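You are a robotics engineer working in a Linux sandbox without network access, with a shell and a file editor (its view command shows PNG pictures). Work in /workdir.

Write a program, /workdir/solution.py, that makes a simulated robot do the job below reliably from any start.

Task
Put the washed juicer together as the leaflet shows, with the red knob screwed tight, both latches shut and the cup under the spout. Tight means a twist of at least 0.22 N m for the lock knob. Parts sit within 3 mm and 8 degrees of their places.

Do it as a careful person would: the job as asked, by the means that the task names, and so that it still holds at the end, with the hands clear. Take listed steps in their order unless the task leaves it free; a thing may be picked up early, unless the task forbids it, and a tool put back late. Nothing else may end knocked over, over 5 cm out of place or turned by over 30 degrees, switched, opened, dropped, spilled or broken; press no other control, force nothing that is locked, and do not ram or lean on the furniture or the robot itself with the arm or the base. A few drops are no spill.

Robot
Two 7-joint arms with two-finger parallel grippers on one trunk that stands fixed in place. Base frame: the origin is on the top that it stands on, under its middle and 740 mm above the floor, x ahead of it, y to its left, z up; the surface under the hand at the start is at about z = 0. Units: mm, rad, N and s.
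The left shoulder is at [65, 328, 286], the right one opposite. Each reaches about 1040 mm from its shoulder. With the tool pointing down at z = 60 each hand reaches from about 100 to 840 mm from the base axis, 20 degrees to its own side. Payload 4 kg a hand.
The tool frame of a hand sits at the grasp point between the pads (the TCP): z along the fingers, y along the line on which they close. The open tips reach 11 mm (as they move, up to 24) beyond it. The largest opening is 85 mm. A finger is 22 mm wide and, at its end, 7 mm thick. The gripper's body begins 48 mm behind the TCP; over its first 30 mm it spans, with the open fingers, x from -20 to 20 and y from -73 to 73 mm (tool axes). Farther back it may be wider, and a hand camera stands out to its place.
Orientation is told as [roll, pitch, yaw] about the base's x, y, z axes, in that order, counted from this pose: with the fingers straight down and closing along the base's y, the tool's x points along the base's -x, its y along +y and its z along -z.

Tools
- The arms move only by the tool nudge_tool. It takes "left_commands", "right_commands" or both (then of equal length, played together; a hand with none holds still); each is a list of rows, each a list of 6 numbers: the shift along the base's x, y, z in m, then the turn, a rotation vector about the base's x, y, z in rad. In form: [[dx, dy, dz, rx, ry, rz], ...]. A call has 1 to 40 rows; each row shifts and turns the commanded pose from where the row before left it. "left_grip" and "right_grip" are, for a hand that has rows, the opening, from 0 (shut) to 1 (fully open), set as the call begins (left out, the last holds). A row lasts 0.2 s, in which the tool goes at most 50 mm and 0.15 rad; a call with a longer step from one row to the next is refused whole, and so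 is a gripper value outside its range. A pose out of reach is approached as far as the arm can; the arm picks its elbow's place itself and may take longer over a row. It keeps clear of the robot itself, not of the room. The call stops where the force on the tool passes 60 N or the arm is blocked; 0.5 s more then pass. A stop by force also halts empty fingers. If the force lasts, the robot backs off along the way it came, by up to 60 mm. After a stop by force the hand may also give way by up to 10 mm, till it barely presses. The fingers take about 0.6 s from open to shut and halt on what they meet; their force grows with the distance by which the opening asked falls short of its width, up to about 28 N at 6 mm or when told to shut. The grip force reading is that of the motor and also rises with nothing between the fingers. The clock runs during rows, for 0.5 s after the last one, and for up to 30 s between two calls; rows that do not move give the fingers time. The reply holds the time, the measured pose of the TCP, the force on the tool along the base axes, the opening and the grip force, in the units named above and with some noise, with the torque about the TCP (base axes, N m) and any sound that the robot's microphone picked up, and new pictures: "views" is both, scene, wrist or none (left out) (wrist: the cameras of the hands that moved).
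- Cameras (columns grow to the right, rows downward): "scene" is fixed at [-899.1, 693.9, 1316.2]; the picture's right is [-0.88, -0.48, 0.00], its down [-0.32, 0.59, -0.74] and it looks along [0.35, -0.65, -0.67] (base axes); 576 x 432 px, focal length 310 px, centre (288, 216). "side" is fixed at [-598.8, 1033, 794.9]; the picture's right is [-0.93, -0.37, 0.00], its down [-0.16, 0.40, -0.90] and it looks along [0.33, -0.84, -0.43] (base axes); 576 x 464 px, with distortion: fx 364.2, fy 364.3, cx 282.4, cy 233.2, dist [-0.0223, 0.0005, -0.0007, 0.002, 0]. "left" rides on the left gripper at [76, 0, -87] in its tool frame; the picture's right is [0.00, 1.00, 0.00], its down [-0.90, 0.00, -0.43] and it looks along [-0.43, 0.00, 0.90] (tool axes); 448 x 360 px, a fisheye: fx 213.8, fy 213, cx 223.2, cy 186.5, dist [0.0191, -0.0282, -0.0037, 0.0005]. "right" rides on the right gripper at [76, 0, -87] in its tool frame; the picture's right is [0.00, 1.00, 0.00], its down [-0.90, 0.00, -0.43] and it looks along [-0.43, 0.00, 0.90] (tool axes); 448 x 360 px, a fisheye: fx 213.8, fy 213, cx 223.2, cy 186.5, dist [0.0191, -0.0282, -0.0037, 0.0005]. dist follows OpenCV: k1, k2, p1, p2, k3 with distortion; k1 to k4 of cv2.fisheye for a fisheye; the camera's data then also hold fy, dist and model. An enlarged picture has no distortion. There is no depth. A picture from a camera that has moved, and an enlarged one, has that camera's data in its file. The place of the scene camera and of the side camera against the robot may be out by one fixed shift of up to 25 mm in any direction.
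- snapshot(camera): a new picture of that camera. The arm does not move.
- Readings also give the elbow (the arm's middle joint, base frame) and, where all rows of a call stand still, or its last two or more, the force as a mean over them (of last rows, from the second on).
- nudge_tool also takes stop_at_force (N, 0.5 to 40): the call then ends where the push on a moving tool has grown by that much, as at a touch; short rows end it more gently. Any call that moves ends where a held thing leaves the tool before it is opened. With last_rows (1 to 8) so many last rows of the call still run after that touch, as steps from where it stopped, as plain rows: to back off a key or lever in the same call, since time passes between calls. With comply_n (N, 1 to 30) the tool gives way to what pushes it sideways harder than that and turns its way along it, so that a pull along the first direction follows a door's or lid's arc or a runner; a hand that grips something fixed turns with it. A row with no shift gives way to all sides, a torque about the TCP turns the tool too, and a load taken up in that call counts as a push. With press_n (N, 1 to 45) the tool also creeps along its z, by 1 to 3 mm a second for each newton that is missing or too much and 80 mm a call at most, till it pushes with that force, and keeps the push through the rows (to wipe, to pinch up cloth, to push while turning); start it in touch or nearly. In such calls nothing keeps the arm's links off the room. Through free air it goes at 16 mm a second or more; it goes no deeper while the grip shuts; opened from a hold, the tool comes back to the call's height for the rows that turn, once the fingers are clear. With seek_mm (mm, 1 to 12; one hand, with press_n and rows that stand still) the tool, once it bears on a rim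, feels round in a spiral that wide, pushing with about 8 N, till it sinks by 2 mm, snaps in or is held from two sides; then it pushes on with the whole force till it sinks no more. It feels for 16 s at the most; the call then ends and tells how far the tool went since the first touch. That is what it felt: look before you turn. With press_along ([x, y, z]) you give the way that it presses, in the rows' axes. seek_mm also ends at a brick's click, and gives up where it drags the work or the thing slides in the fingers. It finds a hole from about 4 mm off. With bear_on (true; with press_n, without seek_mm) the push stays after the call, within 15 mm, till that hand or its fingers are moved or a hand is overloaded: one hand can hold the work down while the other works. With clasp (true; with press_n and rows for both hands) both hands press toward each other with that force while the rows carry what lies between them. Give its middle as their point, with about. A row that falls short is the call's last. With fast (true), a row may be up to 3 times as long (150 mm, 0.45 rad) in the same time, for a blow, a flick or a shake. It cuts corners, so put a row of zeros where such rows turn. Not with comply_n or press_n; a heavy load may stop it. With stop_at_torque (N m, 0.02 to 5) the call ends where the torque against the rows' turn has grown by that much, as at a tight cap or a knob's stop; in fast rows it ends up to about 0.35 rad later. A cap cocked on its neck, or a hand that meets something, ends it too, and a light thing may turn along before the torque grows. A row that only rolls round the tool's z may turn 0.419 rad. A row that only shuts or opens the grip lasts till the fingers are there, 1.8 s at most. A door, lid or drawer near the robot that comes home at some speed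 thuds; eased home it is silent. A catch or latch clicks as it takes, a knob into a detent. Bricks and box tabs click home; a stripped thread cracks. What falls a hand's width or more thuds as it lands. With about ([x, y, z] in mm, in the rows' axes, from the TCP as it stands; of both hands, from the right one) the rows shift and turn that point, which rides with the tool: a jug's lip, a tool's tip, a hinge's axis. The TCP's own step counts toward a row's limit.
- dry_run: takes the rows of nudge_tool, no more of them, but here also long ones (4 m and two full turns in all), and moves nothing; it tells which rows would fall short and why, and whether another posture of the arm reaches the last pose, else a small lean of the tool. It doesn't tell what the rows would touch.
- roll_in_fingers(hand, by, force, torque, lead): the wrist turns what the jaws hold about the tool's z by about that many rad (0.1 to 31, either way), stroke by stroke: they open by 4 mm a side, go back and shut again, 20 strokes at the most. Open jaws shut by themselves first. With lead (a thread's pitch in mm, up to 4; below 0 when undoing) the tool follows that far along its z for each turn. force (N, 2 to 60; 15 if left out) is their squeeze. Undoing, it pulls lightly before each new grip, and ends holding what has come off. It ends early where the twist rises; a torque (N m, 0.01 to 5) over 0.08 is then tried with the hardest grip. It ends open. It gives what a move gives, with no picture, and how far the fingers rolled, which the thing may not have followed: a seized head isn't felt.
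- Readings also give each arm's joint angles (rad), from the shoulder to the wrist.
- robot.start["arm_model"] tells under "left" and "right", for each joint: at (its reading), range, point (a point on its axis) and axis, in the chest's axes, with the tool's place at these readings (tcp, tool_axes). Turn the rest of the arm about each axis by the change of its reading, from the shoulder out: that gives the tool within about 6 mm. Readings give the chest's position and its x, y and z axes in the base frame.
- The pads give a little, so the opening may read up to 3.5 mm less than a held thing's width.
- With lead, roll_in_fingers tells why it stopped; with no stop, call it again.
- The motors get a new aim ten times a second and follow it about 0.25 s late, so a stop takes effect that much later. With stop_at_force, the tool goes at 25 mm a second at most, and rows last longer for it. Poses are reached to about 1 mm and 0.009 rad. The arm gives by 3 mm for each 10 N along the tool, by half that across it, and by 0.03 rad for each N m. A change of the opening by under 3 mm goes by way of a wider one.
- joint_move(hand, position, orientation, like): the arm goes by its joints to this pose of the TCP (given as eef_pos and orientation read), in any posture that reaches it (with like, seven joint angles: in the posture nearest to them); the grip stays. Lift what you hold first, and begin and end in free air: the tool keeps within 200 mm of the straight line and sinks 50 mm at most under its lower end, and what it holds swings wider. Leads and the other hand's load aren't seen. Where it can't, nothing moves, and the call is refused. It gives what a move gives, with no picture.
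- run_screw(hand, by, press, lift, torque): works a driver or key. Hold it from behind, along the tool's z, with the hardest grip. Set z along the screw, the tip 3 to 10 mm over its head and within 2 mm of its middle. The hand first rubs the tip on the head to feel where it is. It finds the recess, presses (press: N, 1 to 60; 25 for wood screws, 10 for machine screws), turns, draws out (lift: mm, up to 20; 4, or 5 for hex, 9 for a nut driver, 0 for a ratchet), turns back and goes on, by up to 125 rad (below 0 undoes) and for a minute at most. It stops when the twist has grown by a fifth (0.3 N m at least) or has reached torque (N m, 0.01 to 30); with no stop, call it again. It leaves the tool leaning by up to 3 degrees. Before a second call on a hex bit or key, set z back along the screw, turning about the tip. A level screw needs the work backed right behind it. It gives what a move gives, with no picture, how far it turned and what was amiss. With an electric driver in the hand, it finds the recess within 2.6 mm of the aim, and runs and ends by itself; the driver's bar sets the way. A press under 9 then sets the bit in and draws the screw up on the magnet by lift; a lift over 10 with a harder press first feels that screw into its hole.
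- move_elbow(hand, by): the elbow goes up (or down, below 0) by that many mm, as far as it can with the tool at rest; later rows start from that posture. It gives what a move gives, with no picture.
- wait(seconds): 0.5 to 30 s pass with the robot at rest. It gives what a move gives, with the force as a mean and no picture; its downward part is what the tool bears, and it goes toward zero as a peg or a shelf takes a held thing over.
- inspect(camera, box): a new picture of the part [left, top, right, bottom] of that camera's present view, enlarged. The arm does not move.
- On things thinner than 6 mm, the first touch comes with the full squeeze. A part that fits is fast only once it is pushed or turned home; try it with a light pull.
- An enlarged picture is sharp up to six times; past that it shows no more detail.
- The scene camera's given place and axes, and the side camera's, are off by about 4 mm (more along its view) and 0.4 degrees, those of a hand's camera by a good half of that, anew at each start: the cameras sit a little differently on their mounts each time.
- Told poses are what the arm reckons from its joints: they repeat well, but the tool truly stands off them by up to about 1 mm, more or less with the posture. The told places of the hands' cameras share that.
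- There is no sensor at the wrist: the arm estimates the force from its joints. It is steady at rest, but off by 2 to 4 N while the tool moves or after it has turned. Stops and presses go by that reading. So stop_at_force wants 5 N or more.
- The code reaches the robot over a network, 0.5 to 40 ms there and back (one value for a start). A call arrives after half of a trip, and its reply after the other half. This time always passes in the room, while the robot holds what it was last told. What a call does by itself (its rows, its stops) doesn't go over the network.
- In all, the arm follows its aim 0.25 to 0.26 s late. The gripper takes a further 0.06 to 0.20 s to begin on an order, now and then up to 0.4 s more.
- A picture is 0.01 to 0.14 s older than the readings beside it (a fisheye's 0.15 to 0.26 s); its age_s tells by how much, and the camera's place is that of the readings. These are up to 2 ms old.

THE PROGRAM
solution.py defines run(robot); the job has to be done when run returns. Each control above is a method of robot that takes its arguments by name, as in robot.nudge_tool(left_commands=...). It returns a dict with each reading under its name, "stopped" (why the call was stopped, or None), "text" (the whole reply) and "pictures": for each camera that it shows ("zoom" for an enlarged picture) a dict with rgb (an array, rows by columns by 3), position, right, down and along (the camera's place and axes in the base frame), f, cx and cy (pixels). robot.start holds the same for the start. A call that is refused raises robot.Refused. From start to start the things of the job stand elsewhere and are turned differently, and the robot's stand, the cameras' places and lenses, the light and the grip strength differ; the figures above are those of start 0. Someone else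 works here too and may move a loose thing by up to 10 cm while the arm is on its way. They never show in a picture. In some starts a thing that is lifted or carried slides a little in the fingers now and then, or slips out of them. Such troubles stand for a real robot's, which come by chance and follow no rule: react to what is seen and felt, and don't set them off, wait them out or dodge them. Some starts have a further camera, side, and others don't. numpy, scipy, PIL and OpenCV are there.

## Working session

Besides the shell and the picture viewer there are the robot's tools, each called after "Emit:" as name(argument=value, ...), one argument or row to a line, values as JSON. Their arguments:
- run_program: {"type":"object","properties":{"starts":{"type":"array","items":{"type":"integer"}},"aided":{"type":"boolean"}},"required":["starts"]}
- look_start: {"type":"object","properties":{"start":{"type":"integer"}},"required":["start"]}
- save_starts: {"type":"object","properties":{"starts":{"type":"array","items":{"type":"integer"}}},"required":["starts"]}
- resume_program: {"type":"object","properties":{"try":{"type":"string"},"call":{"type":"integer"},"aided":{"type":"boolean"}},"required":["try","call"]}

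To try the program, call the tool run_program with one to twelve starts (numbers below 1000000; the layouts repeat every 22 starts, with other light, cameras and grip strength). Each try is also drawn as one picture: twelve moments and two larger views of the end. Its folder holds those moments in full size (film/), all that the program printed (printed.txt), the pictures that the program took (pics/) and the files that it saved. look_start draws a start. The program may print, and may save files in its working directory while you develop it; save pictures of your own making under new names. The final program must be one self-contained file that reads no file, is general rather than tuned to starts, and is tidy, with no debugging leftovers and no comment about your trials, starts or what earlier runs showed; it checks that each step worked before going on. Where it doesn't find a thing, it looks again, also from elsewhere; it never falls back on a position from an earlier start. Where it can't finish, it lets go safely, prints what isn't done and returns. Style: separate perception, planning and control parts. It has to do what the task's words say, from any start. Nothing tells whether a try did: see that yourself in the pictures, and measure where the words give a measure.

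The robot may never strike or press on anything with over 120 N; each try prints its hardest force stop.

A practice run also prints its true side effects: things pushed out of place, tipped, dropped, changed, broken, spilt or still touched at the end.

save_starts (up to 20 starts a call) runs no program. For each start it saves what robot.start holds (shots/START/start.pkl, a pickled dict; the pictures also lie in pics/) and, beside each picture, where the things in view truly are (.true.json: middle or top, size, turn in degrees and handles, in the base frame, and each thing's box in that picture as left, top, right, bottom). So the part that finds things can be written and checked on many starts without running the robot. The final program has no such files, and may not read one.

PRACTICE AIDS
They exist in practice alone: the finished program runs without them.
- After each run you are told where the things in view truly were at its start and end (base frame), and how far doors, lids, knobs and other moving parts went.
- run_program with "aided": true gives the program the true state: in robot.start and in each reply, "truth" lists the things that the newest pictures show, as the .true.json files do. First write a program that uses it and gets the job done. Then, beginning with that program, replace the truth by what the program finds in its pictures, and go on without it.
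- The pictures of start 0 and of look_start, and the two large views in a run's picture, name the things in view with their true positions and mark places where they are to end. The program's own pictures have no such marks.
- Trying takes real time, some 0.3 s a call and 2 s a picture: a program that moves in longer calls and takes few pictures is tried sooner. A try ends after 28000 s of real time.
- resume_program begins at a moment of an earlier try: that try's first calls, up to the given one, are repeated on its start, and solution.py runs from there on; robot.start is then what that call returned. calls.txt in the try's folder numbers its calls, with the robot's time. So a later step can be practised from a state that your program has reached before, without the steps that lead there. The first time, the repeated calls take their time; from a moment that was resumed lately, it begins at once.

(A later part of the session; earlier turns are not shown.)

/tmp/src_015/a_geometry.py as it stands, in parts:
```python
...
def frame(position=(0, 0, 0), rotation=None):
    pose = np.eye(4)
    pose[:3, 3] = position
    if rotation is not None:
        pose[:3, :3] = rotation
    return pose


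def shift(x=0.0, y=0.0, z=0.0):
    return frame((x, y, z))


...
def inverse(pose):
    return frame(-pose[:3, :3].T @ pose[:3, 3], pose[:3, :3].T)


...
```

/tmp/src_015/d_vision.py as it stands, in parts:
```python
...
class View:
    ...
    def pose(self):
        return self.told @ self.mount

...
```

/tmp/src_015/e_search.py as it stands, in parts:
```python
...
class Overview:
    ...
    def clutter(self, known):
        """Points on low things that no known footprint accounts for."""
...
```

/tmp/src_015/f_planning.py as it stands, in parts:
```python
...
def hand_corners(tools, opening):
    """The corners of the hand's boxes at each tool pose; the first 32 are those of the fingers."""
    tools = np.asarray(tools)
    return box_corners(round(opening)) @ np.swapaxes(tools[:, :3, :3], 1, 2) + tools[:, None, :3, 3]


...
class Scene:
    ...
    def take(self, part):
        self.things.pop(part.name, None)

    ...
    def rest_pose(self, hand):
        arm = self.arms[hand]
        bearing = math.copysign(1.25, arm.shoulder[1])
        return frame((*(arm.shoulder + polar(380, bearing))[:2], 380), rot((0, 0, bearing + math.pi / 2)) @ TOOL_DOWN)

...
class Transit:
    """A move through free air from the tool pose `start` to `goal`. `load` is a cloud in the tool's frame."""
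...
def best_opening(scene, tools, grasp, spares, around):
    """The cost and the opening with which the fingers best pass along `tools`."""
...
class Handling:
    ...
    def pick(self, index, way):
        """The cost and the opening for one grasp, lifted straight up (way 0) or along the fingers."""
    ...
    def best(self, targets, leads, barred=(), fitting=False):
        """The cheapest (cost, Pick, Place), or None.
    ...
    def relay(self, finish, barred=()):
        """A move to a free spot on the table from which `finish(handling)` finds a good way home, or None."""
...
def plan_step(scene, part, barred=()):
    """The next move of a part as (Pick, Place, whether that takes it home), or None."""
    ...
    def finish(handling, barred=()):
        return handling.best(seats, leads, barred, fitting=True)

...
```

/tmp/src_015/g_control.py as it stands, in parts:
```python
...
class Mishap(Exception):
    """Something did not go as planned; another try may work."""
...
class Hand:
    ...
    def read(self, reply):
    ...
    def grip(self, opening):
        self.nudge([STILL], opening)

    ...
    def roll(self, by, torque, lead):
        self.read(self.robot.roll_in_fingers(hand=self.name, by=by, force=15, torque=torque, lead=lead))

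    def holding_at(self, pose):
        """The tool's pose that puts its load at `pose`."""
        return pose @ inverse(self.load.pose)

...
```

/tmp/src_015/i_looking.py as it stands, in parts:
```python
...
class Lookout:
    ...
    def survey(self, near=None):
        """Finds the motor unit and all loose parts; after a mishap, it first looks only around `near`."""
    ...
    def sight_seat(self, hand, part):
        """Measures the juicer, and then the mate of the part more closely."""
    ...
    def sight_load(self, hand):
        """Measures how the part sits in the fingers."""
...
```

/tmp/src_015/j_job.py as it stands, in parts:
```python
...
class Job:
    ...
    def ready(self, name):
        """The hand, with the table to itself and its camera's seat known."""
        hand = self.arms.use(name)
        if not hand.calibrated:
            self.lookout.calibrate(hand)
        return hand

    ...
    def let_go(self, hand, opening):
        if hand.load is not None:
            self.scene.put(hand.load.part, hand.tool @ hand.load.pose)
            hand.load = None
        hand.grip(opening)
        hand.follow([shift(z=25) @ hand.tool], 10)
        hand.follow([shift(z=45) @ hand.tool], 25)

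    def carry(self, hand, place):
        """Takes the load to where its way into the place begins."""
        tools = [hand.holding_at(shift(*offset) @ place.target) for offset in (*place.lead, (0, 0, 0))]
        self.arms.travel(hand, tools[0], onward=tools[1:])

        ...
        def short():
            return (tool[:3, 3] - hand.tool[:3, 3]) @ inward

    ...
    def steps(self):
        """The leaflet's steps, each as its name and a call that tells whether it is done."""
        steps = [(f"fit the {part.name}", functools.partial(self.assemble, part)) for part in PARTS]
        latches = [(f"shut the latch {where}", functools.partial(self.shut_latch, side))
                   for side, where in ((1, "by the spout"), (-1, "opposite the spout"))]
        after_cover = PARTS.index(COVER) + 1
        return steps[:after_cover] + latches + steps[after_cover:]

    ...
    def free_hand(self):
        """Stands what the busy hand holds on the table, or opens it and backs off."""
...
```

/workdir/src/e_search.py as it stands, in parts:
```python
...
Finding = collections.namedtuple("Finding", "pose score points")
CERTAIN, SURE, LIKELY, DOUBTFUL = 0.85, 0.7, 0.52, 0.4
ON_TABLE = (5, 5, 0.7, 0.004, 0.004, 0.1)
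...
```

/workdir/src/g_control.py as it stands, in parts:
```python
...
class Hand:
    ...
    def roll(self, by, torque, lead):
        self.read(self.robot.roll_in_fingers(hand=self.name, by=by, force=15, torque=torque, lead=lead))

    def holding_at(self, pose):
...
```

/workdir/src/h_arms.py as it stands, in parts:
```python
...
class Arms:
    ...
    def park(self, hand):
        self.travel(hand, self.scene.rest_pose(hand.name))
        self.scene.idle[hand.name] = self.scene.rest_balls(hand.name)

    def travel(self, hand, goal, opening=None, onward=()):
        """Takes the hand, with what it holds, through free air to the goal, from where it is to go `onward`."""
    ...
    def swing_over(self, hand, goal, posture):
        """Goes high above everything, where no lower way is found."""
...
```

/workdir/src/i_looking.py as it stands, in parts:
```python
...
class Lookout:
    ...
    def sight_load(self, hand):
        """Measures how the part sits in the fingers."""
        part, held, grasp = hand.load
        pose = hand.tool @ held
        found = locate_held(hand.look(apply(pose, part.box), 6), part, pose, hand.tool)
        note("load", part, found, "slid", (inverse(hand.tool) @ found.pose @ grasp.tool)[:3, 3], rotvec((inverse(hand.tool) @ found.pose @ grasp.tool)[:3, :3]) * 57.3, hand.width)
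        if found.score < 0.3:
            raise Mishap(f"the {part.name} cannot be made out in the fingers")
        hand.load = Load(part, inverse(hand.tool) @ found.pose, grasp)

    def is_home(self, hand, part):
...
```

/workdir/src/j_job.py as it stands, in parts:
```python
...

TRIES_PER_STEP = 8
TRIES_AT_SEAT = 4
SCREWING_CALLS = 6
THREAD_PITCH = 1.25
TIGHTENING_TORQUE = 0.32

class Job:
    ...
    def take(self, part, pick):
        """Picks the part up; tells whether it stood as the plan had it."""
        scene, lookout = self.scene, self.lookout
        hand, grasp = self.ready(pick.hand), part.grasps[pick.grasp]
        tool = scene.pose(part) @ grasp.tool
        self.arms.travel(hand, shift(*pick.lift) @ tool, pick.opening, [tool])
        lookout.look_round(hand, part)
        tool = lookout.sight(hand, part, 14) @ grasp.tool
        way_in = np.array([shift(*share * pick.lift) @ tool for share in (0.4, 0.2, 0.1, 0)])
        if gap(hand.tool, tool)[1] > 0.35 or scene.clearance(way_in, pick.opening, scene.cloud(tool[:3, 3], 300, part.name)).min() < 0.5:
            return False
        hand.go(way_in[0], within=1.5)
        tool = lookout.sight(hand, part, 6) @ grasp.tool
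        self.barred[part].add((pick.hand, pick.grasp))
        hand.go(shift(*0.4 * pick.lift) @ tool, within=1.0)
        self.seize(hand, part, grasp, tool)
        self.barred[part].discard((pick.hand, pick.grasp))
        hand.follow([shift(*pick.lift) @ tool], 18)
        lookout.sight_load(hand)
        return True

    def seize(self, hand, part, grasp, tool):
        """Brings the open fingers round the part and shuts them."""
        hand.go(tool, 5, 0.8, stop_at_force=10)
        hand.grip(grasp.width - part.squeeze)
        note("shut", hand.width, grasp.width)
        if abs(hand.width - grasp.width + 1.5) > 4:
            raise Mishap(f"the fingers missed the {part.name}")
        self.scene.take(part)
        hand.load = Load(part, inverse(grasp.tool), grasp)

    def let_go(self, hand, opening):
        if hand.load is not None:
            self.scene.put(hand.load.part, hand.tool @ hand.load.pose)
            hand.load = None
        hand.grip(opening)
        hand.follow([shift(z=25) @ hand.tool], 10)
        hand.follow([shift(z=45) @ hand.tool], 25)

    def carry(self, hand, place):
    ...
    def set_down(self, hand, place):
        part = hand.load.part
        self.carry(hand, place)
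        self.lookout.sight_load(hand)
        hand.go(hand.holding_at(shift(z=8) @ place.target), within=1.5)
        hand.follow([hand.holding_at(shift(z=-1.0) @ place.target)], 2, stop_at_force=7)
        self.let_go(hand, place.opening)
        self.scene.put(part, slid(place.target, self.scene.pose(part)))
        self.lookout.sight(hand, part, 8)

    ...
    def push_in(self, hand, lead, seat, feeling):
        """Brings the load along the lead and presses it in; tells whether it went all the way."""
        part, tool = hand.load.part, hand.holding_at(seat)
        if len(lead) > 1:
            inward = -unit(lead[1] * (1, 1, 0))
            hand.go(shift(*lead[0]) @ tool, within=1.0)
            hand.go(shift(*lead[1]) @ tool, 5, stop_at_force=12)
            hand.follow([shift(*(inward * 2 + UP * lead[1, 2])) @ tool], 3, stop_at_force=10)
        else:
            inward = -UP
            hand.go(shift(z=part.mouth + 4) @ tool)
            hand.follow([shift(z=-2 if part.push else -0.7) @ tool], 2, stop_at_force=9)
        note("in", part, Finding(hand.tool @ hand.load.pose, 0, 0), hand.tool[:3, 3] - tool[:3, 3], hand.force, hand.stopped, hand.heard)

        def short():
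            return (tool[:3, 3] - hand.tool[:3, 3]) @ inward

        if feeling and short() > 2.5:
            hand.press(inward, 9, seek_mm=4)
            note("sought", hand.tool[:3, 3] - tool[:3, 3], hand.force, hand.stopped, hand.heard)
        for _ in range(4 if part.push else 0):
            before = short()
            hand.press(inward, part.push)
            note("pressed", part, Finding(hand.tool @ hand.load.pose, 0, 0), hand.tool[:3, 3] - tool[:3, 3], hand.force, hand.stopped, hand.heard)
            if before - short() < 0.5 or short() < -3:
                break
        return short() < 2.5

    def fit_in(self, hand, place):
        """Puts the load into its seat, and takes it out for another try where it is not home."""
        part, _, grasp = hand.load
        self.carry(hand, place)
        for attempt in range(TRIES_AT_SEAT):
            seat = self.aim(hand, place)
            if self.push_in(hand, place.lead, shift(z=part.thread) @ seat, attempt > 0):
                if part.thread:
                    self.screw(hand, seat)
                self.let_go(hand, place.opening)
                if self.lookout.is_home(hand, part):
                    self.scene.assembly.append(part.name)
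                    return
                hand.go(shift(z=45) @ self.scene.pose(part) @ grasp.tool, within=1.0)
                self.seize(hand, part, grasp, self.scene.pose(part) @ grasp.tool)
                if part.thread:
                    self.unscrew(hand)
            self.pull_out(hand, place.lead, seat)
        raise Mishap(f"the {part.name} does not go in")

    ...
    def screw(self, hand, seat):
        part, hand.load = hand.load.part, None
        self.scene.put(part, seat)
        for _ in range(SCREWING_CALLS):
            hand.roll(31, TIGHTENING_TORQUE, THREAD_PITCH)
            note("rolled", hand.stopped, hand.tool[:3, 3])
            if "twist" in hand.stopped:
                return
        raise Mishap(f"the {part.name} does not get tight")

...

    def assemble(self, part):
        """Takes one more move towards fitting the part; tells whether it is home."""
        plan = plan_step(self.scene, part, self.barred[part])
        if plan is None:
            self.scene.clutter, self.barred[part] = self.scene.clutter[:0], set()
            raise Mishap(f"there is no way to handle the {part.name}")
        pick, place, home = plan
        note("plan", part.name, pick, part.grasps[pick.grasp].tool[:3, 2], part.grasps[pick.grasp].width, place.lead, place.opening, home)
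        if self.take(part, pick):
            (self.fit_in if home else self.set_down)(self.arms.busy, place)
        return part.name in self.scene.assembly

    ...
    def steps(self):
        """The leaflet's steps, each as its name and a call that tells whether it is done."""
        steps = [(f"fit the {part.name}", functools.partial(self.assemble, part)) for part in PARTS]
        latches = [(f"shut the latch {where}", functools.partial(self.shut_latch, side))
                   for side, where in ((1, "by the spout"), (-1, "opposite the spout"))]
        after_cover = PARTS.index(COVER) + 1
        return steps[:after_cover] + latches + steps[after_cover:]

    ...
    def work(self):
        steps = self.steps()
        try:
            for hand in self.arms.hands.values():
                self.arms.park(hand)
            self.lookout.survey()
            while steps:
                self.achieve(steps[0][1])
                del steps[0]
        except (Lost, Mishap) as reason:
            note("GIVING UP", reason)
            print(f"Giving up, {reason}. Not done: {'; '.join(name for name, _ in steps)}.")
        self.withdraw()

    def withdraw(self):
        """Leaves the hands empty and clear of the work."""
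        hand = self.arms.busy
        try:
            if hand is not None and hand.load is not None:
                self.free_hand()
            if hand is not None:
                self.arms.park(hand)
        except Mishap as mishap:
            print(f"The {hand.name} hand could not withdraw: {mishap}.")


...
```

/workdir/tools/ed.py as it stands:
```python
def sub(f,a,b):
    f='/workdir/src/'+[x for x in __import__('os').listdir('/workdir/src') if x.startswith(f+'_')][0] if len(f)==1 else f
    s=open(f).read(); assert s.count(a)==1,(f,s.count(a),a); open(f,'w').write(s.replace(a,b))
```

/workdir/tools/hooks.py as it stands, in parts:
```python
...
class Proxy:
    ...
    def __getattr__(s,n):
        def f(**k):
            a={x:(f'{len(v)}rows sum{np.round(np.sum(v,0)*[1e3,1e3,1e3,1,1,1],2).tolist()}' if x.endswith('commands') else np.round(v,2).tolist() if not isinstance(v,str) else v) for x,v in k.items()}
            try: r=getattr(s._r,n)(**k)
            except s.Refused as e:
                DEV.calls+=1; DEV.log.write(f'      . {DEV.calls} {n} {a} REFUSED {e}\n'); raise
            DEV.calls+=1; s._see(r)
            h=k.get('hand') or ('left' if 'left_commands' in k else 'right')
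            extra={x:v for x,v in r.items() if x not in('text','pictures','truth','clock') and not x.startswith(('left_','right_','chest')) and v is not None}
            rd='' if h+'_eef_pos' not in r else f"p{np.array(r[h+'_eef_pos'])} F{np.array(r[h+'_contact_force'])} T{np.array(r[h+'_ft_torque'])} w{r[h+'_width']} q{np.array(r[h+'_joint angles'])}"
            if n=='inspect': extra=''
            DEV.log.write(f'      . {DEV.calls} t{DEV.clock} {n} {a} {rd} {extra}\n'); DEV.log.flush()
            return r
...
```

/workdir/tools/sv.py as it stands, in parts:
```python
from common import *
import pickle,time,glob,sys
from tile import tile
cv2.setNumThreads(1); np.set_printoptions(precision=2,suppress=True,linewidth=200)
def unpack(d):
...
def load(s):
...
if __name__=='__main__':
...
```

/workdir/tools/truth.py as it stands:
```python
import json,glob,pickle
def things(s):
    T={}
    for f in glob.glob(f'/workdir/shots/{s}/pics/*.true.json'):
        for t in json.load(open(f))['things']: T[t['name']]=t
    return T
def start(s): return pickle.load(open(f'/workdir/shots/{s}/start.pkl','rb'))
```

Emit:
resume_program(
  try="015_start36",
  call=326,
  aided=true,
)

```text
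start 36: the program ran to its end; ended at 814 s after 21 calls; force stops 0; side effects: none; picture: runs/019_start36/film.png
truly, at the start (base frame, mm): juicer motor unit middle [379.0, -217.0, 72.0], turned -89.0 degrees; pulp drawer middle [83.0, -533.0, 39.0], turned 57.0 degrees; juice bowl middle [350.0, -475.0, 23.0], turned -87.0 degrees; seal collar middle [122.0, 121.0, 8.0], turned -79.0 degrees; drive coupling middle [90.0, -56.0, 8.0], turned 88.0 degrees; mesh basket middle [584.0, -4.0, 19.0], turned -108.0 degrees; juicer cover middle [401.0, 208.0, 40.0], turned -73.0 degrees; feed dish middle [359.0, 4.0, 15.0], turned -94.0 degrees; food pusher middle [217.0, 287.0, 43.0], turned 88.0 degrees; spout tip middle [248.0, 71.0, 13.0], turned 1.0 degrees; tasting cup middle [195.0, -140.0, 40.0], turned -83.0 degrees; lock knob middle [212.0, -347.0, 11.0], turned -69.0 degrees; left lid latch middle [345.0, -73.0, 106.0], turned to 30.0 degrees (shut 0.0, open 30.0); right lid latch middle [349.0, -306.0, 106.0], turned to 30.0 degrees (shut 0.0, open 30.0); juicer leaflet middle [647.0, -327.0, 133.0], turned -90.0 degrees; crank middle [249.0, 394.0, 13.0], turned -90.0 degrees
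truly, at the end (base frame, mm): juicer motor unit middle [379.0, -217.0, 72.0], turned -89.0 degrees; pulp drawer middle [289.0, -192.0, 49.0], turned -89.0 degrees; juice bowl middle [375.0, -207.0, 118.0], turned -89.0 degrees; seal collar middle [416.0, -188.0, 106.0], turned -168.0 degrees; mesh basket middle [416.0, -189.0, 137.0], turned -149.0 degrees; juicer cover middle [401.0, 208.0, 40.0], turned -73.0 degrees; feed dish middle [359.0, 4.0, 15.0], turned -94.0 degrees; food pusher middle [217.0, 287.0, 43.0], turned 88.0 degrees; spout tip middle [417.0, -289.0, 114.0], turned -89.0 degrees; tasting cup middle [418.0, -295.0, 48.0], turned -71.0 degrees; lock knob middle [415.0, -189.0, 141.0], turned -76.0 degrees; right lid latch middle [349.0, -306.0, 106.0], turned to 30.0 degrees (shut 0.0, open 30.0); left lid latch middle [345.0, -73.0, 106.0], turned to 30.0 degrees (shut 0.0, open 30.0); juicer leaflet middle [647.0, -327.0, 133.0], turned -90.0 degrees
truly, parts that move: left lid latch turns from 0 (shut) to 30 (open) degrees: 30 at the start, 30 to 30 on the way, 30 at the end; right lid latch turns from 0 (shut) to 30 (open) degrees: 30 at the start, 30 to 30 on the way, 30 at the end
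[-69.0]
0.1 [-52.0] 5.62 4 the twist at the wrist rose to the torque asked for None 688
0.15 [-56.0] 0.035 2 the twist at the wrist rose to the torque asked for None 699
0.22 [-62.0] 0.017 2 the twist at the wrist rose to the torque asked for None 711
0.22 [-63.0] 0.017 2 the twist at the wrist rose to the torque asked for None 722
0.32 [-66.0] 0.017 2 the twist at the wrist rose to the torque asked for None 734
0.32 [-68.0] 0.017 2 the twist at the wrist rose to the torque asked for None 745
0.4 [-73.0] 0.017 2 the twist at the wrist rose to the torque asked for None 757
0.5 [-75.0] 0.017 2 the twist at the wrist rose to the torque asked for None 768
0.7 [-76.0] 3.002 3 None None 795
1.0 [-76.0] 3.002 2 None None 814
```

```bash
cd /workdir; grep -l "left the tool" runs/*/log.txt; for r in $(grep -l "left the tool" runs/*/log.txt); do grep -B6 -A2 "left the tool" $r | cut -c1-250; echo; done | head -60; grep -h "'left_grip': 0.0\|'right_grip': 0.0" runs/015_start36/log.txt | sed 's/.*sum/sum/' | cut -c1-160 | tail -4
```

```text
runs/011_start19/log.txt
runs/015_start33/log.txt
runs/015_start36/log.txt
      . 84 t105.6 inspect {'camera': 'right', 'box': [35, 24, 348, 335]}  
[84 t106 c17] sight bowl #19 at[ 413.91 -576.03    0.58] s0.82 n402 err[1.38 0.93 0.12] yaw0.5 tilt0.0/0 age0
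      . 85 t106.6 nudge_tool {'right_commands': '1rows sum[1.18, 0.71, 1.39, 0.01, 0.0, 0.0]'} p[ 357.  -570.2   66.4] F[-0.5  0.3  2.3] T[-0.22 -0.2  -0.32] w27.1 q[-0.84  0.56 -0.22  2.04  0.21  0.56 -1.19] {"right joints allow a turn about the too
      . 86 t108.9 nudge_tool {'right_commands': '9rows sum[-0.12, -0.29, -36.41, -0.0, -0.0, 0.0]', 'stop_at_force': 10} p[ 356.8 -570.    29.8] F[ 0.5 -0.6  1.3] T[-0.04  0.17  0.06] w27.1 q[-0.81  0.65 -0.17  2.07  0.24  0.44 -1.21] {"right joints 
      . 87 t110.0 nudge_tool {'right_commands': '1rows sum[0.0, 0.0, 0.0, 0.0, 0.0, 0.0]', 'right_grip': 0.0} p[ 356.7 -569.8   29.8] F[-0.2  1.9 -0.4] T[-0.41  0.03  0.02] w3.7 q[-0.81  0.65 -0.17  2.07  0.24  0.44 -1.21] {"right joints allow a turn
[87 t110 c17] shut 3.700 3
      . 88 t112.4 nudge_tool {'right_commands': '7rows sum[0.18, -0.69, 90.19, -0.0, 0.0, 0.0]'} p[ 356.7 -571.   120.5] F[-1.  -0.1  1.6] T[ 0.08 -0.25  0.07] w0.0 q[-0.85  0.45 -0.23  2.    0.16  0.71 -1.14] {'stopped': 'stopped in row 7 (right han
      . 89 t112.4 inspect {'camera': 'right', 'box': [25, 22, 369, 335]}  
[89 t112 c17] load bowl #20 at[ 413.88 -576.24   96.36] s0.28 n523 err[ 2.14  1.94 95.66] yaw0.1 tilt0.3/0 age0

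      . 358 t781.1 nudge_tool {'right_commands': '9rows sum[-12.88, -2.98, -35.81, 0.0, 0.01, -0.0]', 'stop_at_force': 10} p[-15.8 104.1  88. ] F[2.2 1.5 1.4] T[-0.12  0.47  0.37] w51.9 q[ 1.16  0.74 -0.54  1.76  0.02  0.8  -1.35] {"right joints allo
      . 359 t782.7 nudge_tool {'right_commands': '1rows sum[0.0, 0.0, 0.0, 0.0, 0.0, 0.0]', 'right_grip': 0.0} p[-15.8 104.2  88. ] F[1.3 1.9 2. ] T[-0.12  0.27  0.35] w28.0 q[ 1.16  0.74 -0.54  1.76  0.02  0.8  -1.35] {"right joints allow a turn abo
[359 t783 c145] shut 28.000 28
      . 360 t784.6 nudge_tool {'right_commands': '7rows sum[31.0, 8.73, 89.46, -0.0, -0.0, -0.0]'} p[ 15.2 113.2 177.5] F[ 0.5  0.2 -0.2] T[-0.16  0.01  0.22] w28.0 q[ 1.09  0.61 -0.57  1.62 -0.03  1.07 -1.31] {"right joints allow a turn about the to
      . 361 t784.6 inspect {'camera': 'right', 'box': [152, 107, 316, 269]}  
[361 t785 c146] load pusher #81 at[ 16.64 113.27  89.38] s0.61 n463 err[-1.46 -1.8  -0.62] yaw0.0 tilt0.2/0 age0 slid [ 0.34  0.38 -0.24] [-0.    0.15  0.18] 28.000
      . 362 t788.7 joint_move {'hand': 'right', 'position': [330.94, -145.07, 359.93], 'orientation': [-0.0, -0.35, 2.07], 'like': [0.28, 0.06, 0.0, 1.69, -0.34, 1.48, -1.3]} p[ 328.3 -135.7  354.7] F[1.5 0.3 2.3] T[0.08 0.2  0.33] w0.0 q[ 0.26  0.07
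[362 t789 c146] MISHAP the pusher slipped out of the fingers
      . 363 t789.6 nudge_tool {'right_commands': '1rows sum[0.0, 0.0, 0.0, 0.0, 0.0, 0.0]', 'right_grip': 0.12} p[ 328.2 -135.5  354.7] F[ 0.9 -0.2  3.1] T[0.07 0.17 0.28] w9.9 q[ 0.26  0.07 -0.04  1.7  -0.35  1.47 -1.28] {"right joints allow a turn 

[92 t176 c66] aim 1.256 0.002
      . 93 t180.8 nudge_tool {'right_commands': '6rows sum[0.17, 1.2, -100.11, -0.0, -0.0, 0.0]'} p[ 421.7 -292.7  104.3] F[ 3.1 -1.8 14.6] T[-0.04 -0.44 -0.17] w58.1 q[0.27 0.47 0.05 2.03 0.21 0.72 0.94] {"right joints allow a turn about the tool's 
      . 94 t182.0 nudge_tool {'right_commands': '1rows sum[-3.93, 0.0, -6.21, 0.0, 0.02, 0.0]'} p[ 422.  -293.1  102. ] F[ 7.1 -3.1 20.3] T[-0.09 -0.74 -0.17] w59.2 q[0.27 0.48 0.05 2.03 0.21 0.71 0.94] {"right joints allow a turn about the tool's z 
      . 95 t182.8 nudge_tool {'right_commands': '1rows sum[-4.23, 0.4, -3.91, 0.0, 0.02, 0.0]'} p[ 420.6 -292.2  101.2] F[11.6 -4.  24.7] T[ 0.06 -0.77 -0.32] w60.7 q[0.27 0.48 0.04 2.03 0.21 0.71 0.94] {"right joints allow a turn about the tool's z 
[95 t183 c66] MISHAP the right hand falls short of its aim
[95 t183 c69] NO WAY; swinging
      . 96 t186.9 nudge_tool {'right_commands': '10rows sum[0.0, 0.0, 258.8, 0.0, 0.0, 0.0]'} p[ 412.8 -291.5  108. ] F[1.4 0.2 0.3] T[-0.02  0.25 -0.14] w70.0 q[0.26 0.46 0.03 2.02 0.21 0.76 0.95] {'stopped': 'stopped in row 3 (right hand): the held
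[96 t187 c69] MISHAP the cup slipped out of the fingers
      . 97 t187.9 nudge_tool {'right_commands': '1rows sum[0.0, 0.0, 0.0, 0.0, 0.0, 0.0]', 'right_grip': 0.94} p[ 412.5 -290.8  108.2] F[ 1.2 -0.2 -2.4] T[-0.01  0.08 -0.16] w80.1 q[0.26 0.47 0.03 2.02 0.21 0.76 0.95] {"right joints allow a turn abou

sum[0.0, 0.0, 0.0, 0.0, 0.0, 0.0]', 'left_grip': 0.0} p[440.4 218.7  63.3] F[-2.1 -2.   1.1] T[ 0.15 -0.44 -0.12] w58.1 q[ 0.26  0.58 -0.03  2.    0.04  0.56  0
sum[0.0, 0.0, 0.0, 0.0, 0.0, 0.0]', 'left_grip': 0.0} p[ 350.4 -353.8  211.9] F[0.6 0.5 0.6] T[-0.14  0.04 -0.16] w0.0 q[ 1.13  1.08 -0.03  0.39 -0.06  1.48  0.
sum[0.0, 0.0, 0.0, 0.0, 0.0, 0.0]', 'left_grip': 0.0} p[408.7  32.   41.2] F[-0.3  0.3 -0.1] T[-0.07 -0.08  0.08] w4.0 q[ 0.56  0.76 -0.04  1.72 -0.21  0.76  0.
sum[0.0, 0.0, 0.0, 0.0, 0.0, 0.0]', 'right_grip': 0.0} p[214.9 288.   87.1] F[ 0.6 -1.2 -1.2] T[ 0.07  0.32 -0.01] w27.5 q[ 1.22  0.92 -0.06  1.15 -0.13  0.99  
```

```bash
cd /workdir; cat tools/ed.py tools/p3.py tools/common.py; cat tools/sc.py
```

```text
def sub(f,a,b):
    f='/workdir/src/'+[x for x in __import__('os').listdir('/workdir/src') if x.startswith(f+'_')][0] if len(f)==1 else f
    s=open(f).read(); assert s.count(a)==1,(f,s.count(a),a); open(f,'w').write(s.replace(a,b))
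from common import *
import time
def trip(sc,h,a,qa,b,opening,load=None,onward=()):
    last=sc.posture_before(h,[b,*onward])
    if last is None: return 'X',qa
    t=Transit(sc,h,a,b,opening,load); way=t.way(qa,last); out=''
    if way is None: return 'NOWAY',last
    here=(a,qa)
    while way:
        for c in range(len(way),0,-1):
            if t.runs_straight(here,way[c-1]): out+='j'; break
        else: out+='R'; c=min(3,len(way))
        here=way[c-1]; way=way[c:]
    return out,last
for s in eval(sys.argv[1]):
    sc=scene_of(s); M=sc.pose(MOTOR); out=[]; t0=time.time(); at={h:(sc.rest_pose(h),sc.reach(h,sc.rest_pose(h))[1][0]) for h in HANDS}
    for p in PARTS:
        for k in range(3):
            b=plan_step(sc,p)
            if b is None: out.append(p.name.upper()+'--'); sc.put(p,sc.seats(p)[0]); break
            pk,pl,home=b; g=p.grasps[pk.grasp]; h=pk.hand
            if h!=sc.busy: r=sc.rest_pose(sc.busy); at[sc.busy]=(r,sc.reach(sc.busy,r)[1][0]); sc.busy=h
            a=shift(*pk.lift)@sc.pose(p)@g.tool; z=shift(*pl.lead[0])@pl.target@g.tool
            w0,q=trip(sc,h,*at[h],a,40,None,[sc.pose(p)@g.tool])
            sc.take(p); w1,q=trip(sc,h,a,q,z,g.width,apply(inverse(g.tool),p.shape.skin(8.)),[pl.target@g.tool]); at[h]=(shift(z=70)@pl.target@g.tool,q)
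            sc.put(p,pl.target)
            out.append(f"{p.name.split()[-1][:3]} {h[0]}{round(math.degrees(math.acos(-g.tool[2,2])))}"+('' if home else '>')+f' {w0}/{w1}')
            if home: break
        if p is COVER:
            for sd in(1,-1): sc.things[f'latch {sd}']=(LATCH,M@latch_pose(sd,0))
    print(s,'; '.join(out),'|',round(time.time()-t0),flush=True)
import sys; sys.path[:0]=['/workdir/src','/workdir/tools']
from f_planning import *
import truth as tr
NAMES={'juicer motor unit':(MOTOR,(-28,36.5)),'juice bowl':(BOWL,(-18,40)),'pulp drawer':(DRAWER,(0,13)),'tasting cup':(CUP,(0,0)),'lock knob':(KNOB,(0,0)),'drive coupling':(COUPLING,(0,0)),'mesh basket':(BASKET,(0,0)),'food pusher':(PUSHER,(0,0)),'seal collar':(COLLAR,(0,0)),'feed dish':(DISH,(0,0)),'spout tip':(TIP,(0,0)),'juicer cover':(COVER,(0,40))}
def tpose(t,off=(0,0)): return upright(*t['centre'][:2],t['foot_top_z'][0] if 'foot_top_z' in t else 0,math.radians(t['yaw']))@shift(*off)
def fill(sc,T):
    for n,t in T.items():
        if n in NAMES: sc.put(NAMES[n][0],tpose(t,NAMES[n][1]))
        elif 'leaflet' in n: sc.things[n]=(LEAFLET.shape,tpose(t)); sc.wall=t['centre'][0]+100
    M=sc.pose(MOTOR)
    if 'juicer leaflet' not in sc.things:
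        sc.things['juicer leaflet']=(LEAFLET.shape,upright(M[0,3]+270,M[1,3]-210,0,-math.pi/2)); sc.wall=max(M[0,3]+370,700)
    for s in(1,-1): sc.put_latch(s,LATCH_OPEN)
    sc.mark_out_table(); sc.busy='right'
def scene_of(s):
    st=tr.start(s); sc=Scene({h:Arm(st,h) for h in HANDS}); fill(sc,tr.things(s))
    sc.idle={h:sc.rest_balls(h) for h in HANDS}; return sc
from sv import *
def load_scan(f):
    D=pickle.load(open(f,'rb')); s=int(f.split('start')[-1].split('/')[0].split('_')[0]); st=tr.start(s%22)
    return [unpack(d) for d in D['views']],{h:Arm(st,h) for h in HANDS},{**tr.things(s%22),**D['truth']},D
def overlay(v,shape,pose,others=None,im=None):
    im=v.rgb.copy() if im is None else im; t=Trace(v,shape,pose,others)
    if len(t):
        for p,s in zip(t.drawn(pose)[1],t.support(pose)): cv2.circle(im,(int(round(p[0])),int(round(p[1]))),1 if len(sys.argv)>9 else 0,(0,255,255) if s>.5 else (255,0,255),-1)
    return im
```

```bash
cd /workdir; cp -r src /tmp/src_019; cat > /tmp/e1.py <<'E'
import sys; sys.path.insert(0,'/workdir/tools')
from ed import sub
# ---- transit
sub('f','''    """A move through free air from the tool pose `start` to `goal`. `load` is a cloud in the tool's frame."""

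    def __init__(self, scene, hand, start, goal, opening, load=None):
        self.scene, self.hand, self.arm = scene, hand, scene.arms[hand]
        self.ends, self.opening, self.load = np.array([start, goal]), opening, load
''','''    """A move from the tool pose `start` to `goal` that keeps `berth` clear. `load` is a cloud in the tool's frame."""

    def __init__(self, scene, hand, start, goal, opening, load, berth):
        self.scene, self.hand, self.arm = scene, hand, scene.arms[hand]
        self.ends, self.opening, self.load, self.berth = np.array([start, goal]), opening, load, berth
''')
sub('f','''        needed = np.minimum((self.at_ends + 0.15 * from_ends).min(1), 22) - 2
''','''        needed = np.minimum((self.at_ends + 0.15 * from_ends).min(1) - 2, self.berth)
''')
sub('f','''    for (rise, ramp), bulge, upright_ in itertools.product(direct + raised, (0, 90, -90, 180, -180), (0, 1)):
''','''    turning = ((0, 1), (0.5, 1), (0, 0.5))
    for when, (rise, ramp), bulge, erect in itertools.product(turning, direct + raised, (0, 90, -90, 180, -180), (0, 1)):
''')
sub('f','(1 - upright_ * arch ** 0.7)','(1 - erect * arch ** 0.7)')
sub('f','rot(np.outer(np.interp(u, (0, 1), yaws), UP))','rot(np.outer(np.interp(u, when, yaws), UP))')
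sub('h','''        transit = Transit(self.scene, hand.name, hand.tool, goal, hand.width, load)
        way = transit.way(hand.posture, last_posture)
        if way is None:
            self.swing_over(hand, goal, last_posture)
''','''        for berth in BERTHS:
            transit = Transit(self.scene, hand.name, hand.tool, goal, hand.width, load, berth)
            way = transit.way(hand.posture, last_posture)
            if way:
                break
        else:
            self.swing_over(hand, goal, last_posture)
        note("berth", berth) if berth < 20 else None
''')
sub('h','''def note(*words):
    pass

''','''BERTHS = (20, 12, 6)


def note(*words):
    pass

''')
sub('h','''# ======================================================================================


BERTHS''','''# ======================================================================================

BERTHS''')
sub('h','''        self.travel(hand, self.scene.rest_pose(hand.name))
        self.scene.idle''','''        rest = self.scene.rest_pose(hand.name)
        if gap(hand.tool, rest)[0] > 5:
            self.travel(hand, rest)
        self.scene.idle''')
# ---- letting go
sub('f','''def letting_go(scene, grasp, target, lead, around):
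    """The cost of bringing the hand in along `lead` and straight up again, and the opening to let go with."""
    tool = target @ grasp.tool
    out = np.array([shift(z=z) @ tool for z in (0, 9, 20, 36, 60, 90)])
    cost, opening = best_opening(scene, out, grasp, (16, 9, 5), around)
''','''def way_out(tool, grasp):
    """The poses in which the open hand leaves a part: back along the fingers, then straight up."""
    back = [tool @ shift(z=-z) for z in ((0, 6) if grasp.fits else (0, 10, 25, 45))]
    return np.array(back + [shift(z=z) @ back[-1] for z in (8, 20, 40, 65)])


def letting_go(scene, grasp, target, lead, around):
    """The cost of bringing the hand in along `lead` and out again, and the opening to let go with."""
    tool = target @ grasp.tool
    if hand_corners([tool], grasp.width)[0, :, 2].min() < 0.7:
        return math.inf, FULL_OPENING
    cost, opening = best_opening(scene, way_out(tool, grasp), grasp, (16, 9, 5), around)
''')
# ---- grasps that failed
sub('f','''    def __init__(self, scene, part, pose):
        self.scene, self.part, self.pose = scene, part, pose
        self.grasps = part.grasps
''','''    def __init__(self, scene, part, pose, failed=()):
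        self.scene, self.part, self.pose = scene, part, pose
        self.grasps = part.grasps
''')
sub('f','''        self.pick_cost, self.pick_roll = {}, {}
''','''        self.pick_cost, self.pick_roll = {}, {}
        own = np.array([grasp.cost + sum(likeness(grasp, other) for other in failed) for grasp in self.grasps])
''')
sub('f',''' / 2 + [[g.cost, g.cost + 0.05] for g in self.grasps]''',''' / 2 + own[:, None] + (0, 0.05)''')
sub('f','''class Handling:
    """Chooses how a part is taken from where it stands and brought to one of some targets."""
''','''def likeness(grasp, other):
    distance, angle = gap(grasp.tool, other.tool)
    return 1.3 * math.exp(-(distance / 20) ** 2 - (angle / 0.6) ** 2)


class Handling:
    """Chooses how a part is taken from where it stands and brought to a target; it shuns grasps that `failed`."""
''')
sub('f','def best(self, targets, leads, barred=(), fitting=False):','def best(self, targets, leads, fitting=False):')
sub('f','''            if (hand, index) in barred:
                continue
''','')
sub('f','Pick(hand, index, opening,','Pick(hand, self.grasps[index], opening,')
sub('f','def relay(self, finish, barred=()):','def relay(self, finish):')
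sub('f','first = self.best(stands, [(0.0, [UP * 70])], barred)','first = self.best(stands, [(0.0, [UP * 70])])')
sub('f','def plan_step(scene, part, barred=()):','def plan_step(scene, part, failed=()):')
sub('f','''    def finish(handling, barred=()):
        return handling.best(seats, leads, barred, fitting=True)

    handling = Handling(scene, part, scene.pose(part))
    direct = finish(handling, barred)
''','''    def finish(handling):
        return handling.best(seats, leads, fitting=True)

    handling = Handling(scene, part, scene.pose(part), failed)
    direct = finish(handling)
''')
sub('f','handling.relay(finish, barred)','handling.relay(finish)')
# ---- hand
sub('g','''        self.width, self.force, self.torque = own["width"], np.array(own["contact_force"]), np.array(own["ft_torque"])
''','''        self.width, self.grip_force, self.force = own["width"], own["grip_force"], np.array(own["contact_force"])
''')
sub('g','''        if self.load is not None and ("left the tool" in self.stopped or self.width < self.load.grasp.width - 12):
''','''        if self.load is not None and ("left the tool" in self.stopped or not self.holds(self.load.grasp.width)):
''')
sub('g','''    def nudge(self, rows''','''    def holds(self, width):
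        """Whether the fingers press on something about that wide."""
        return self.width > max(width - 12, 0.9) and self.grip_force > 0.8

    def nudge(self, rows''')
sub('g','''    def follow(self, poses''','''    def clasp(self, width, squeeze):
        """Shuts the fingers by `squeeze` past the width of a thing, and by a little more if that gives no hold."""
        self.grip(width - squeeze)
        if self.grip_force < LEAST_HOLD:
            self.grip(width - squeeze - 3.1)

    def follow(self, poses''')
sub('g','''STILL = [0.0] * 6
''','''STILL = [0.0] * 6
LEAST_HOLD = 3.0
''')
E
python3 /tmp/e1.py; grep -n "barred\|\.torque" src/*.py; grep -h "shut [0-9]" runs/015*/log.txt | awk '{print $NF, $(NF-1)}' | sort -n | awk '{a[$1]=a[$1]" "$2} END{for(k in a) print k":"a[k]}' | cut -c1-200
```

```text
src/j_job.py:18:        self.barred = collections.defaultdict(set)
src/j_job.py:42:        self.barred[part].add((pick.hand, pick.grasp))
src/j_job.py:45:        self.barred[part].discard((pick.hand, pick.grasp))
src/j_job.py:175:        plan = plan_step(self.scene, part, self.barred[part])
src/j_job.py:177:            self.scene.clutter, self.barred[part] = self.scene.clutter[:0], set()
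24.200: 23.900 24.000 24.000 24.000 24.000 24.100
4: 5.500 5.500 5.700 5.900 6.000
36.200: 36.000
28: 27.400 27.500 27.500 27.500 27.600 27.600 27.600 28.000 28.000 28.000 28.000 28.000 28.100 28.100 28.100
56: 55.100 55.600 55.900 56.000 56.000 56.100
58: 55.500 55.600 55.900 55.900 56.100 56.100 56.100 56.200 56.400
2.500: 2.700 2.700 2.800 2.800 2.800 2.800 2.900 2.900 3.000
58.200: 58.000 58.000 58.000 58.100 58.100
2.600: 3.600 4.000 4.000 4.100 4.100
24: 23.900 23.900 24.100 24.100
25: 24.800 24.800 25.100 25.200 25.200 25.300
3: 3.200 3.500 3.500 3.500 3.600 3.700
```

```bash
cd /workdir; cat > /tmp/e2.py <<'E'
import sys; sys.path.insert(0,'/workdir/tools')
from ed import sub
sub('g','''    def holds(self, width):
        """Whether the fingers press on something about that wide."""
        return self.width > max(width - 12, 0.9) and self.grip_force > 0.8

''','')
sub('g','not self.holds(self.load.grasp.width)):','self.width < self.load.grasp.width / 3):')
sub('i','''        """Measures how the part sits in the fingers."""''','''        """Measures how the part sits in the fingers; tells whether it could be made out."""''')
sub('i','''        if found.score < 0.3:
            raise Mishap(f"the {part.name} cannot be made out in the fingers")
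        hand.load = Load(part, inverse(hand.tool) @ found.pose, grasp)
''','''        if found.score > FAINT:
            hand.load = Load(part, inverse(hand.tool) @ found.pose, grasp)
        return found.score > FAINT
''')
sub('i','''        if found.score < 0.3:
            scene.take(part)''','''        if found.score < FAINT:
            scene.take(part)''')
sub('e','CERTAIN, SURE, LIKELY, DOUBTFUL = 0.85, 0.7, 0.52, 0.4','CERTAIN, SURE, LIKELY, DOUBTFUL, FAINT = 0.85, 0.7, 0.52, 0.4, 0.3')
sub('j','TRIES_PER_STEP = 8','TRIES_PER_STEP = 12')
sub('j','self.barred = collections.defaultdict(set)','self.failed = collections.defaultdict(list)')
sub('j','hand, grasp = self.ready(pick.hand), part.grasps[pick.grasp]','hand, grasp = self.ready(pick.hand), pick.grasp')
sub('j','''        self.barred[part].add((pick.hand, pick.grasp))
''','')
sub('j','''        self.barred[part].discard((pick.hand, pick.grasp))
        hand.follow([shift(*pick.lift) @ tool], 18)
        lookout.sight_load(hand)
        return True
''','''        hand.follow([shift(*pick.lift) @ tool], 18)
        self.check_load(hand)
        return True

    def check_load(self, hand):
        if not self.lookout.sight_load(hand):
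            raise Mishap(f"the {hand.load.part.name} cannot be made out in the fingers")
''')
sub('j','''        hand.grip(grasp.width - part.squeeze)
        note("shut", hand.width, grasp.width)
        if abs(hand.width - grasp.width + 1.5) > 4:
''','''        hand.clasp(grasp.width, part.squeeze)
        note("shut", hand.width, grasp.width, hand.grip_force)
        if not max(grasp.width - 5, 1.0) < hand.width < grasp.width + 3.5 or hand.grip_force < LEAST_HOLD:
''')
sub('j','''    def let_go(self, hand, opening):
        if hand.load is not None:
            self.scene.put(hand.load.part, hand.tool @ hand.load.pose)
            hand.load = None
        hand.grip(opening)
        hand.follow([shift(z=25) @ hand.tool], 10)
        hand.follow([shift(z=45) @ hand.tool], 25)
''','''    def let_go(self, hand, opening, far=False):
        if hand.load is not None:
            self.scene.put(hand.load.part, hand.tool @ hand.load.pose)
            hand.load = None
        hand.grip(opening)
        way = way_out(hand.tool, far)
        hand.follow(way[1:-2], 10)
        hand.follow(way[-1:], 25)
''')
sub('f','''def way_out(tool, grasp):
    """The poses in which the open hand leaves a part: back along the fingers, then straight up."""
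    back = [tool @ shift(z=-z) for z in ((0, 6) if grasp.fits else (0, 10, 25, 45))]
''','''def way_out(tool, far):
    """The poses in which the open hand leaves a part: back along the fingers, a little or `far`, then straight up."""
    back = [tool @ shift(z=-z) for z in ((0, 10, 25, 45) if far else (0, 6))]
''')
sub('f','way_out(tool, grasp), grasp,','way_out(tool, not grasp.fits), grasp,')
sub('j','''        part = hand.load.part
        self.carry(hand, place)
        self.lookout.sight_load(hand)
        hand.go(hand.holding_at(shift(z=8) @ place.target), within=1.5)
        hand.follow([hand.holding_at(shift(z=-1.0) @ place.target)], 2, stop_at_force=7)
        self.let_go(hand, place.opening)
''','''        part, _, grasp = hand.load
        self.carry(hand, place)
        doubt = 2 if self.lookout.sight_load(hand) else 25
        hand.follow([hand.holding_at(shift(z=8 + doubt) @ place.target)], 20)
        hand.follow([hand.holding_at(shift(z=1 - doubt) @ place.target)], 2, stop_at_force=7)
        self.let_go(hand, place.opening, not grasp.fits)
''')
sub('j','''            self.lookout.sight_load(hand)
            self.lookout.sight_seat(hand, part)''','''            self.check_load(hand)
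            self.lookout.sight_seat(hand, part)''')
sub('j','''            hand.go(shift(z=part.mouth + 4) @ tool)
''','''            hand.go(shift(z=part.mouth + 4) @ tool, 5, stop_at_force=12)
''')
sub('j','return short() < 2.5','return short() < 4')
sub('j','''        for _ in range(SCREWING_CALLS):
            hand.roll(31, TIGHTENING_TORQUE, THREAD_PITCH)
            note("rolled", hand.stopped, hand.tool[:3, 3])
            if "twist" in hand.stopped:
                return
''','''        for call in range(SCREWING_CALLS):
            turned = hand.roll(31, TIGHTENING_TORQUE if call < SCREWING_CALLS - 2 else LEAST_TORQUE, THREAD_PITCH)
            note("rolled", turned, hand.stopped, hand.tool[:3, 3])
            if "twist" in hand.stopped and turned < 0.5:
                return
''')
sub('j','SCREWING_CALLS = 6','SCREWING_CALLS = 7')
sub('j','TIGHTENING_TORQUE = 0.32','TIGHTENING_TORQUE, LEAST_TORQUE = 0.32, 0.26')
sub('g','''        self.read(self.robot.roll_in_fingers(hand=self.name, by=by, force=15, torque=torque, lead=lead))
''','''        """Turns what is between the fingers, stroke by stroke; tells by how much."""
        reply = self.robot.roll_in_fingers(hand=self.name, by=by, force=15, torque=torque, lead=lead)
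        self.read(reply)
        return abs(reply["fingers rolled"])
''')
sub('j','''        plan = plan_step(self.scene, part, self.barred[part])
        if plan is None:
            self.scene.clutter, self.barred[part] = self.scene.clutter[:0], set()
''','''        plan = plan_step(self.scene, part, self.failed[part])
        if plan is None:
            self.scene.clutter = self.scene.clutter[:0]
''')
sub('j','''        note("plan", part.name, pick, part.grasps[pick.grasp].tool[:3, 2], part.grasps[pick.grasp].width, place.lead, place.opening, home)
        if self.take(part, pick):
            (self.fit_in if home else self.set_down)(self.arms.busy, place)
        return''','''        note("plan", part.name, pick.hand, pick.opening, pick.lift, pick.grasp.tool[:3, 3], pick.grasp.tool[:3, 2], pick.grasp.width, place.lead, place.opening, home)
        try:
            if self.take(part, pick):
                (self.fit_in if home else self.set_down)(self.arms.busy, place)
        except Mishap:
            self.failed[part].append(pick.grasp)
            raise
        return''')
sub('j','''        return steps[:after_cover] + latches''','''        return [("find the parts", self.get_ready)] + steps[:after_cover] + latches''')
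sub('j','''    def assemble(self, part):''','''    def get_ready(self):
        for name in HANDS:
            self.arms.park(self.arms.use(name))
        self.lookout.survey()
        return True

    def assemble(self, part):''')
sub('j','''            for hand in self.arms.hands.values():
                self.arms.park(hand)
            self.lookout.survey()
''','')
sub('j','''        except (Lost, Mishap) as reason:''','''        except Lost as reason:''')
sub('j','''            if hand is not None and hand.load is not None:
                self.free_hand()
            if hand is not None:
                self.arms.park(hand)
''','''            if hand.load is not None:
                self.free_hand()
            self.arms.park(hand)
''')
sub('/workdir/tools/hooks.py',"w{r[h+'_width']} q","w{r[h+'_width']}/{r[h+'_grip_force']} q")
sub('/workdir/tools/p3.py',"g=p.grasps[pk.grasp]","g=pk.grasp")
sub('/workdir/tools/p3.py','''    t=Transit(sc,h,a,b,opening,load); way=t.way(qa,last); out=''
    if way is None: return 'NOWAY',last
''','''    for berth in (20,12,6):
        t=Transit(sc,h,a,b,opening,load,berth); way=t.way(qa,last); out='' if berth==20 else str(berth)
        if way: break
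    if way is None: return 'NOWAY',last
''')
E
python3 /tmp/e2.py; export OMP_NUM_THREADS=1 OPENBLAS_NUM_THREADS=1; cd tools; (timeout 550 python3 p3.py "range(0,22,2)" > /tmp/p3a.txt 2>&1 &  timeout 550 python3 p3.py "range(1,22,2)" > /tmp/p3b.txt 2>&1; wait); cat /tmp/p3a.txt /tmp/p3b.txt | sed 's/ j\/j//g' | cut -c1-260
```

```text
0 dra r20j; cup l10 jj/jj; bow r0j; tip r0 jj/jj; col r10 jj/jj; cou r10 jj/jj; bas r0j; kno r20> jj/jj; kno r0j; cov r10; dis r11 jj/jj; pus r0j | 42
2 dra r20>jj; dra l0 jj/jj; cup l20j; bow r0j; tip r10 jj/jjj; col r10 jj/jj; cou r10 jj/jj; bas r0j; kno r0 jj/jj; cov r0j; dis r11 jj/jj; pus r10j | 25
4 dra r20>jj; dra l0 jj/jj; cup l20 jj/jj; bow r0j; tip r0 jj/jj; col r10 jj/jj; cou r10 jjj/jj; bas r0j; kno r42> jj/jjj; kno r0j; cov r10; dis r11 jj/jj; pus r10j | 33
6 dra r30jj; cup r30jj; bow r0j; tip r0 jj/jj; col r10 jj/jj; cou l20 jj/jj; bas l20j; kno r30>jj; kno r0j; cov r0j; dis r11 jj/jj; pus r0j | 29
8 dra r20>jj; dra r20jj; cup r30jjj; bow r0j; tip r0 jj/jjj; col l10 jjj/jj; cou l42 jjj/jjjj; bas l10 jj/jj; kno l30> jj/jjj; kno r0 jj/jj; cov r0j; dis r11 jj/jj; pus r10 jj/jj | 41
10 dra r20>jj; dra l0 jj/jj; cup l10j; bow r0j; tip l20 jjj/jj; col r0 jj/jj; cou l10 jjj/jjRjj; bas l0j; kno l10> jj/jjjj; kno l0j; cov l0j; dis l11 jj/jj; pus r10 jj/jj | 25
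12 dra l20 jjj/jj; cup l10 jj/j; bow r0j; tip r10 jj/jj; col r10 jj/jj; cou l10 jjj/jj; bas l10 jj/jj; kno l10> jjj/j; kno r0 jj/jj; cov r10j; dis r11 jj/jj; pus r0j | 25
14 dra r20j; cup r10j; bow r10 jj/jj; tip r0 jj/jj; col r0 jj/jj; cou l10 jj/jj; bas l0j; kno l0 jj/jj; cov l0j; dis l11 jj/jj; pus r10 jj/jj | 21
16 dra r20j; cup r10j; bow r0j; tip l20> jj/j; tip r0 jj/jjj; col l20 jj/jj; cou l30 jj/jj; bas r0 jj/jj; kno r20> jj/jjj; kno r0j; cov r0j; dis r11 jRj/jjj; pus r0j | 30
18 dra r20j; cup l10 jj/12jjjj; bow r10j; tip r10 jj/jjj; col r10j; cou l10 jj/jjj; bas l10 jj/jj; kno l20> jj/j; kno r0 jj/jj; cov r0; dis r11 jj/jj; pus r0j | 38
20 dra r0jj; cup r10 jj/j; bow r0j; tip r20 jj/j; col r10 jj/jj; cou l42 jj/jj; bas r0 jj/jj; kno r20> jj/jj; kno r0j; cov r0j; dis r11 jj/jj; pus r30 jj/jj | 29
1 dra r30jj; cup r30 jj/jj; bow r20 jjj/jjjj; tip r0 jj/j; col r10j; cou l10 jj/jj; bas l0 jj/jj; kno r20>jj; kno r0j; cov r0; dis r11j; pus r20j | 41
3 dra r20>jjj; dra r0jj; cup r10 jjj/jjj; bow r0 jjjj/jj; tip r10 jj/j; col r10j; cou r10 jj/jj; bas r0 jj/jjj; kno r0 jj/jj; cov r0j; dis r11j; pus r10j | 30
5 dra r0 jj/jjj; cup l10 jjj/jj; bow l10 jj/jj; tip r10 jj/jj; col l10j; cou l10 jj/jj; bas l0j; kno l0 jj/jj; cov l0j; dis l11 jj/jj; pus r10 jj/jj | 29
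7 dra r30jj; cup l0 jj/j; bow r0j; tip l0 jj/jj; col r0 jj/jj; cou r10 jj/jj; bas r0 jj/jj; kno l20> jj/jj; kno l0j; cov l10j; dis l11 jj/jjj; pus r0 jj/jj | 26
9 dra r42jjj; cup r10 jj/j; bow r10jj; tip r0 jj/jj; col r10 jj/jjj; cou r10 jj/jj; bas r0j; kno r20> jj/jjj; kno r0j; cov r0j; dis l11 jjj/jj; pus r10 jj/jj | 33
11 dra r20; cup l10 jj/jjj; bow r10j; tip r10 jj/jj; col r0j; cou r20 jj/jj; bas r0 jj/jj; kno l0 jj/jj; cov l0j; dis l11 jj/jjj; pus l20 12jjj/6jjjj | 26
13 dra r42j; cup l10 jj/jjj; bow l10 jj/jj; tip l20> jj/12jjj; tip l0; col l10 jj/jj; cou r20 jjj/jj; bas r0j; kno l0 jjj/jj; cov l0j; dis l11 jj/jjj; pus l20j | 52
15 dra r30j; cup r20 jj/jjj; bow r0 jj/jj; tip l20> jj/jjjR; tip r0 jj/jj; col l10 jj/jj; cou l30 jj/jj; bas l10 jj/jj; kno r30>jj; kno r0j; cov r0j; dis r11 jj/jj; pus r0j | 28
17 dra r20>jjj; dra r10jj; cup r10 jj/jj; bow r0jj; tip r0 jj/jj; col r10 jj/jj; cou l10 jj/jj; bas l0j; kno l0 jj/jjjj; cov l0j; dis l11 jj/jj; pus r0 jjj/jj | 26
19 dra r30j; cup r30j; bow r0j; tip r10 jj/jj; col l10 jj/jj; cou l10 jj/jjj; bas l10 jj/jj; kno r0j; cov r0j; dis r11 jj/jj; pus r0j | 27
21 dra r0jj; cup r0j; bow r10j; tip l10> jj/j; tip r0 jj/jj; col r30 jj/jjj; cou r10 jj/jj; bas r10 jj/Rj; kno r0 jj/jj; cov r0j; dis r11 jj/jjj; pus r20j | 28
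```

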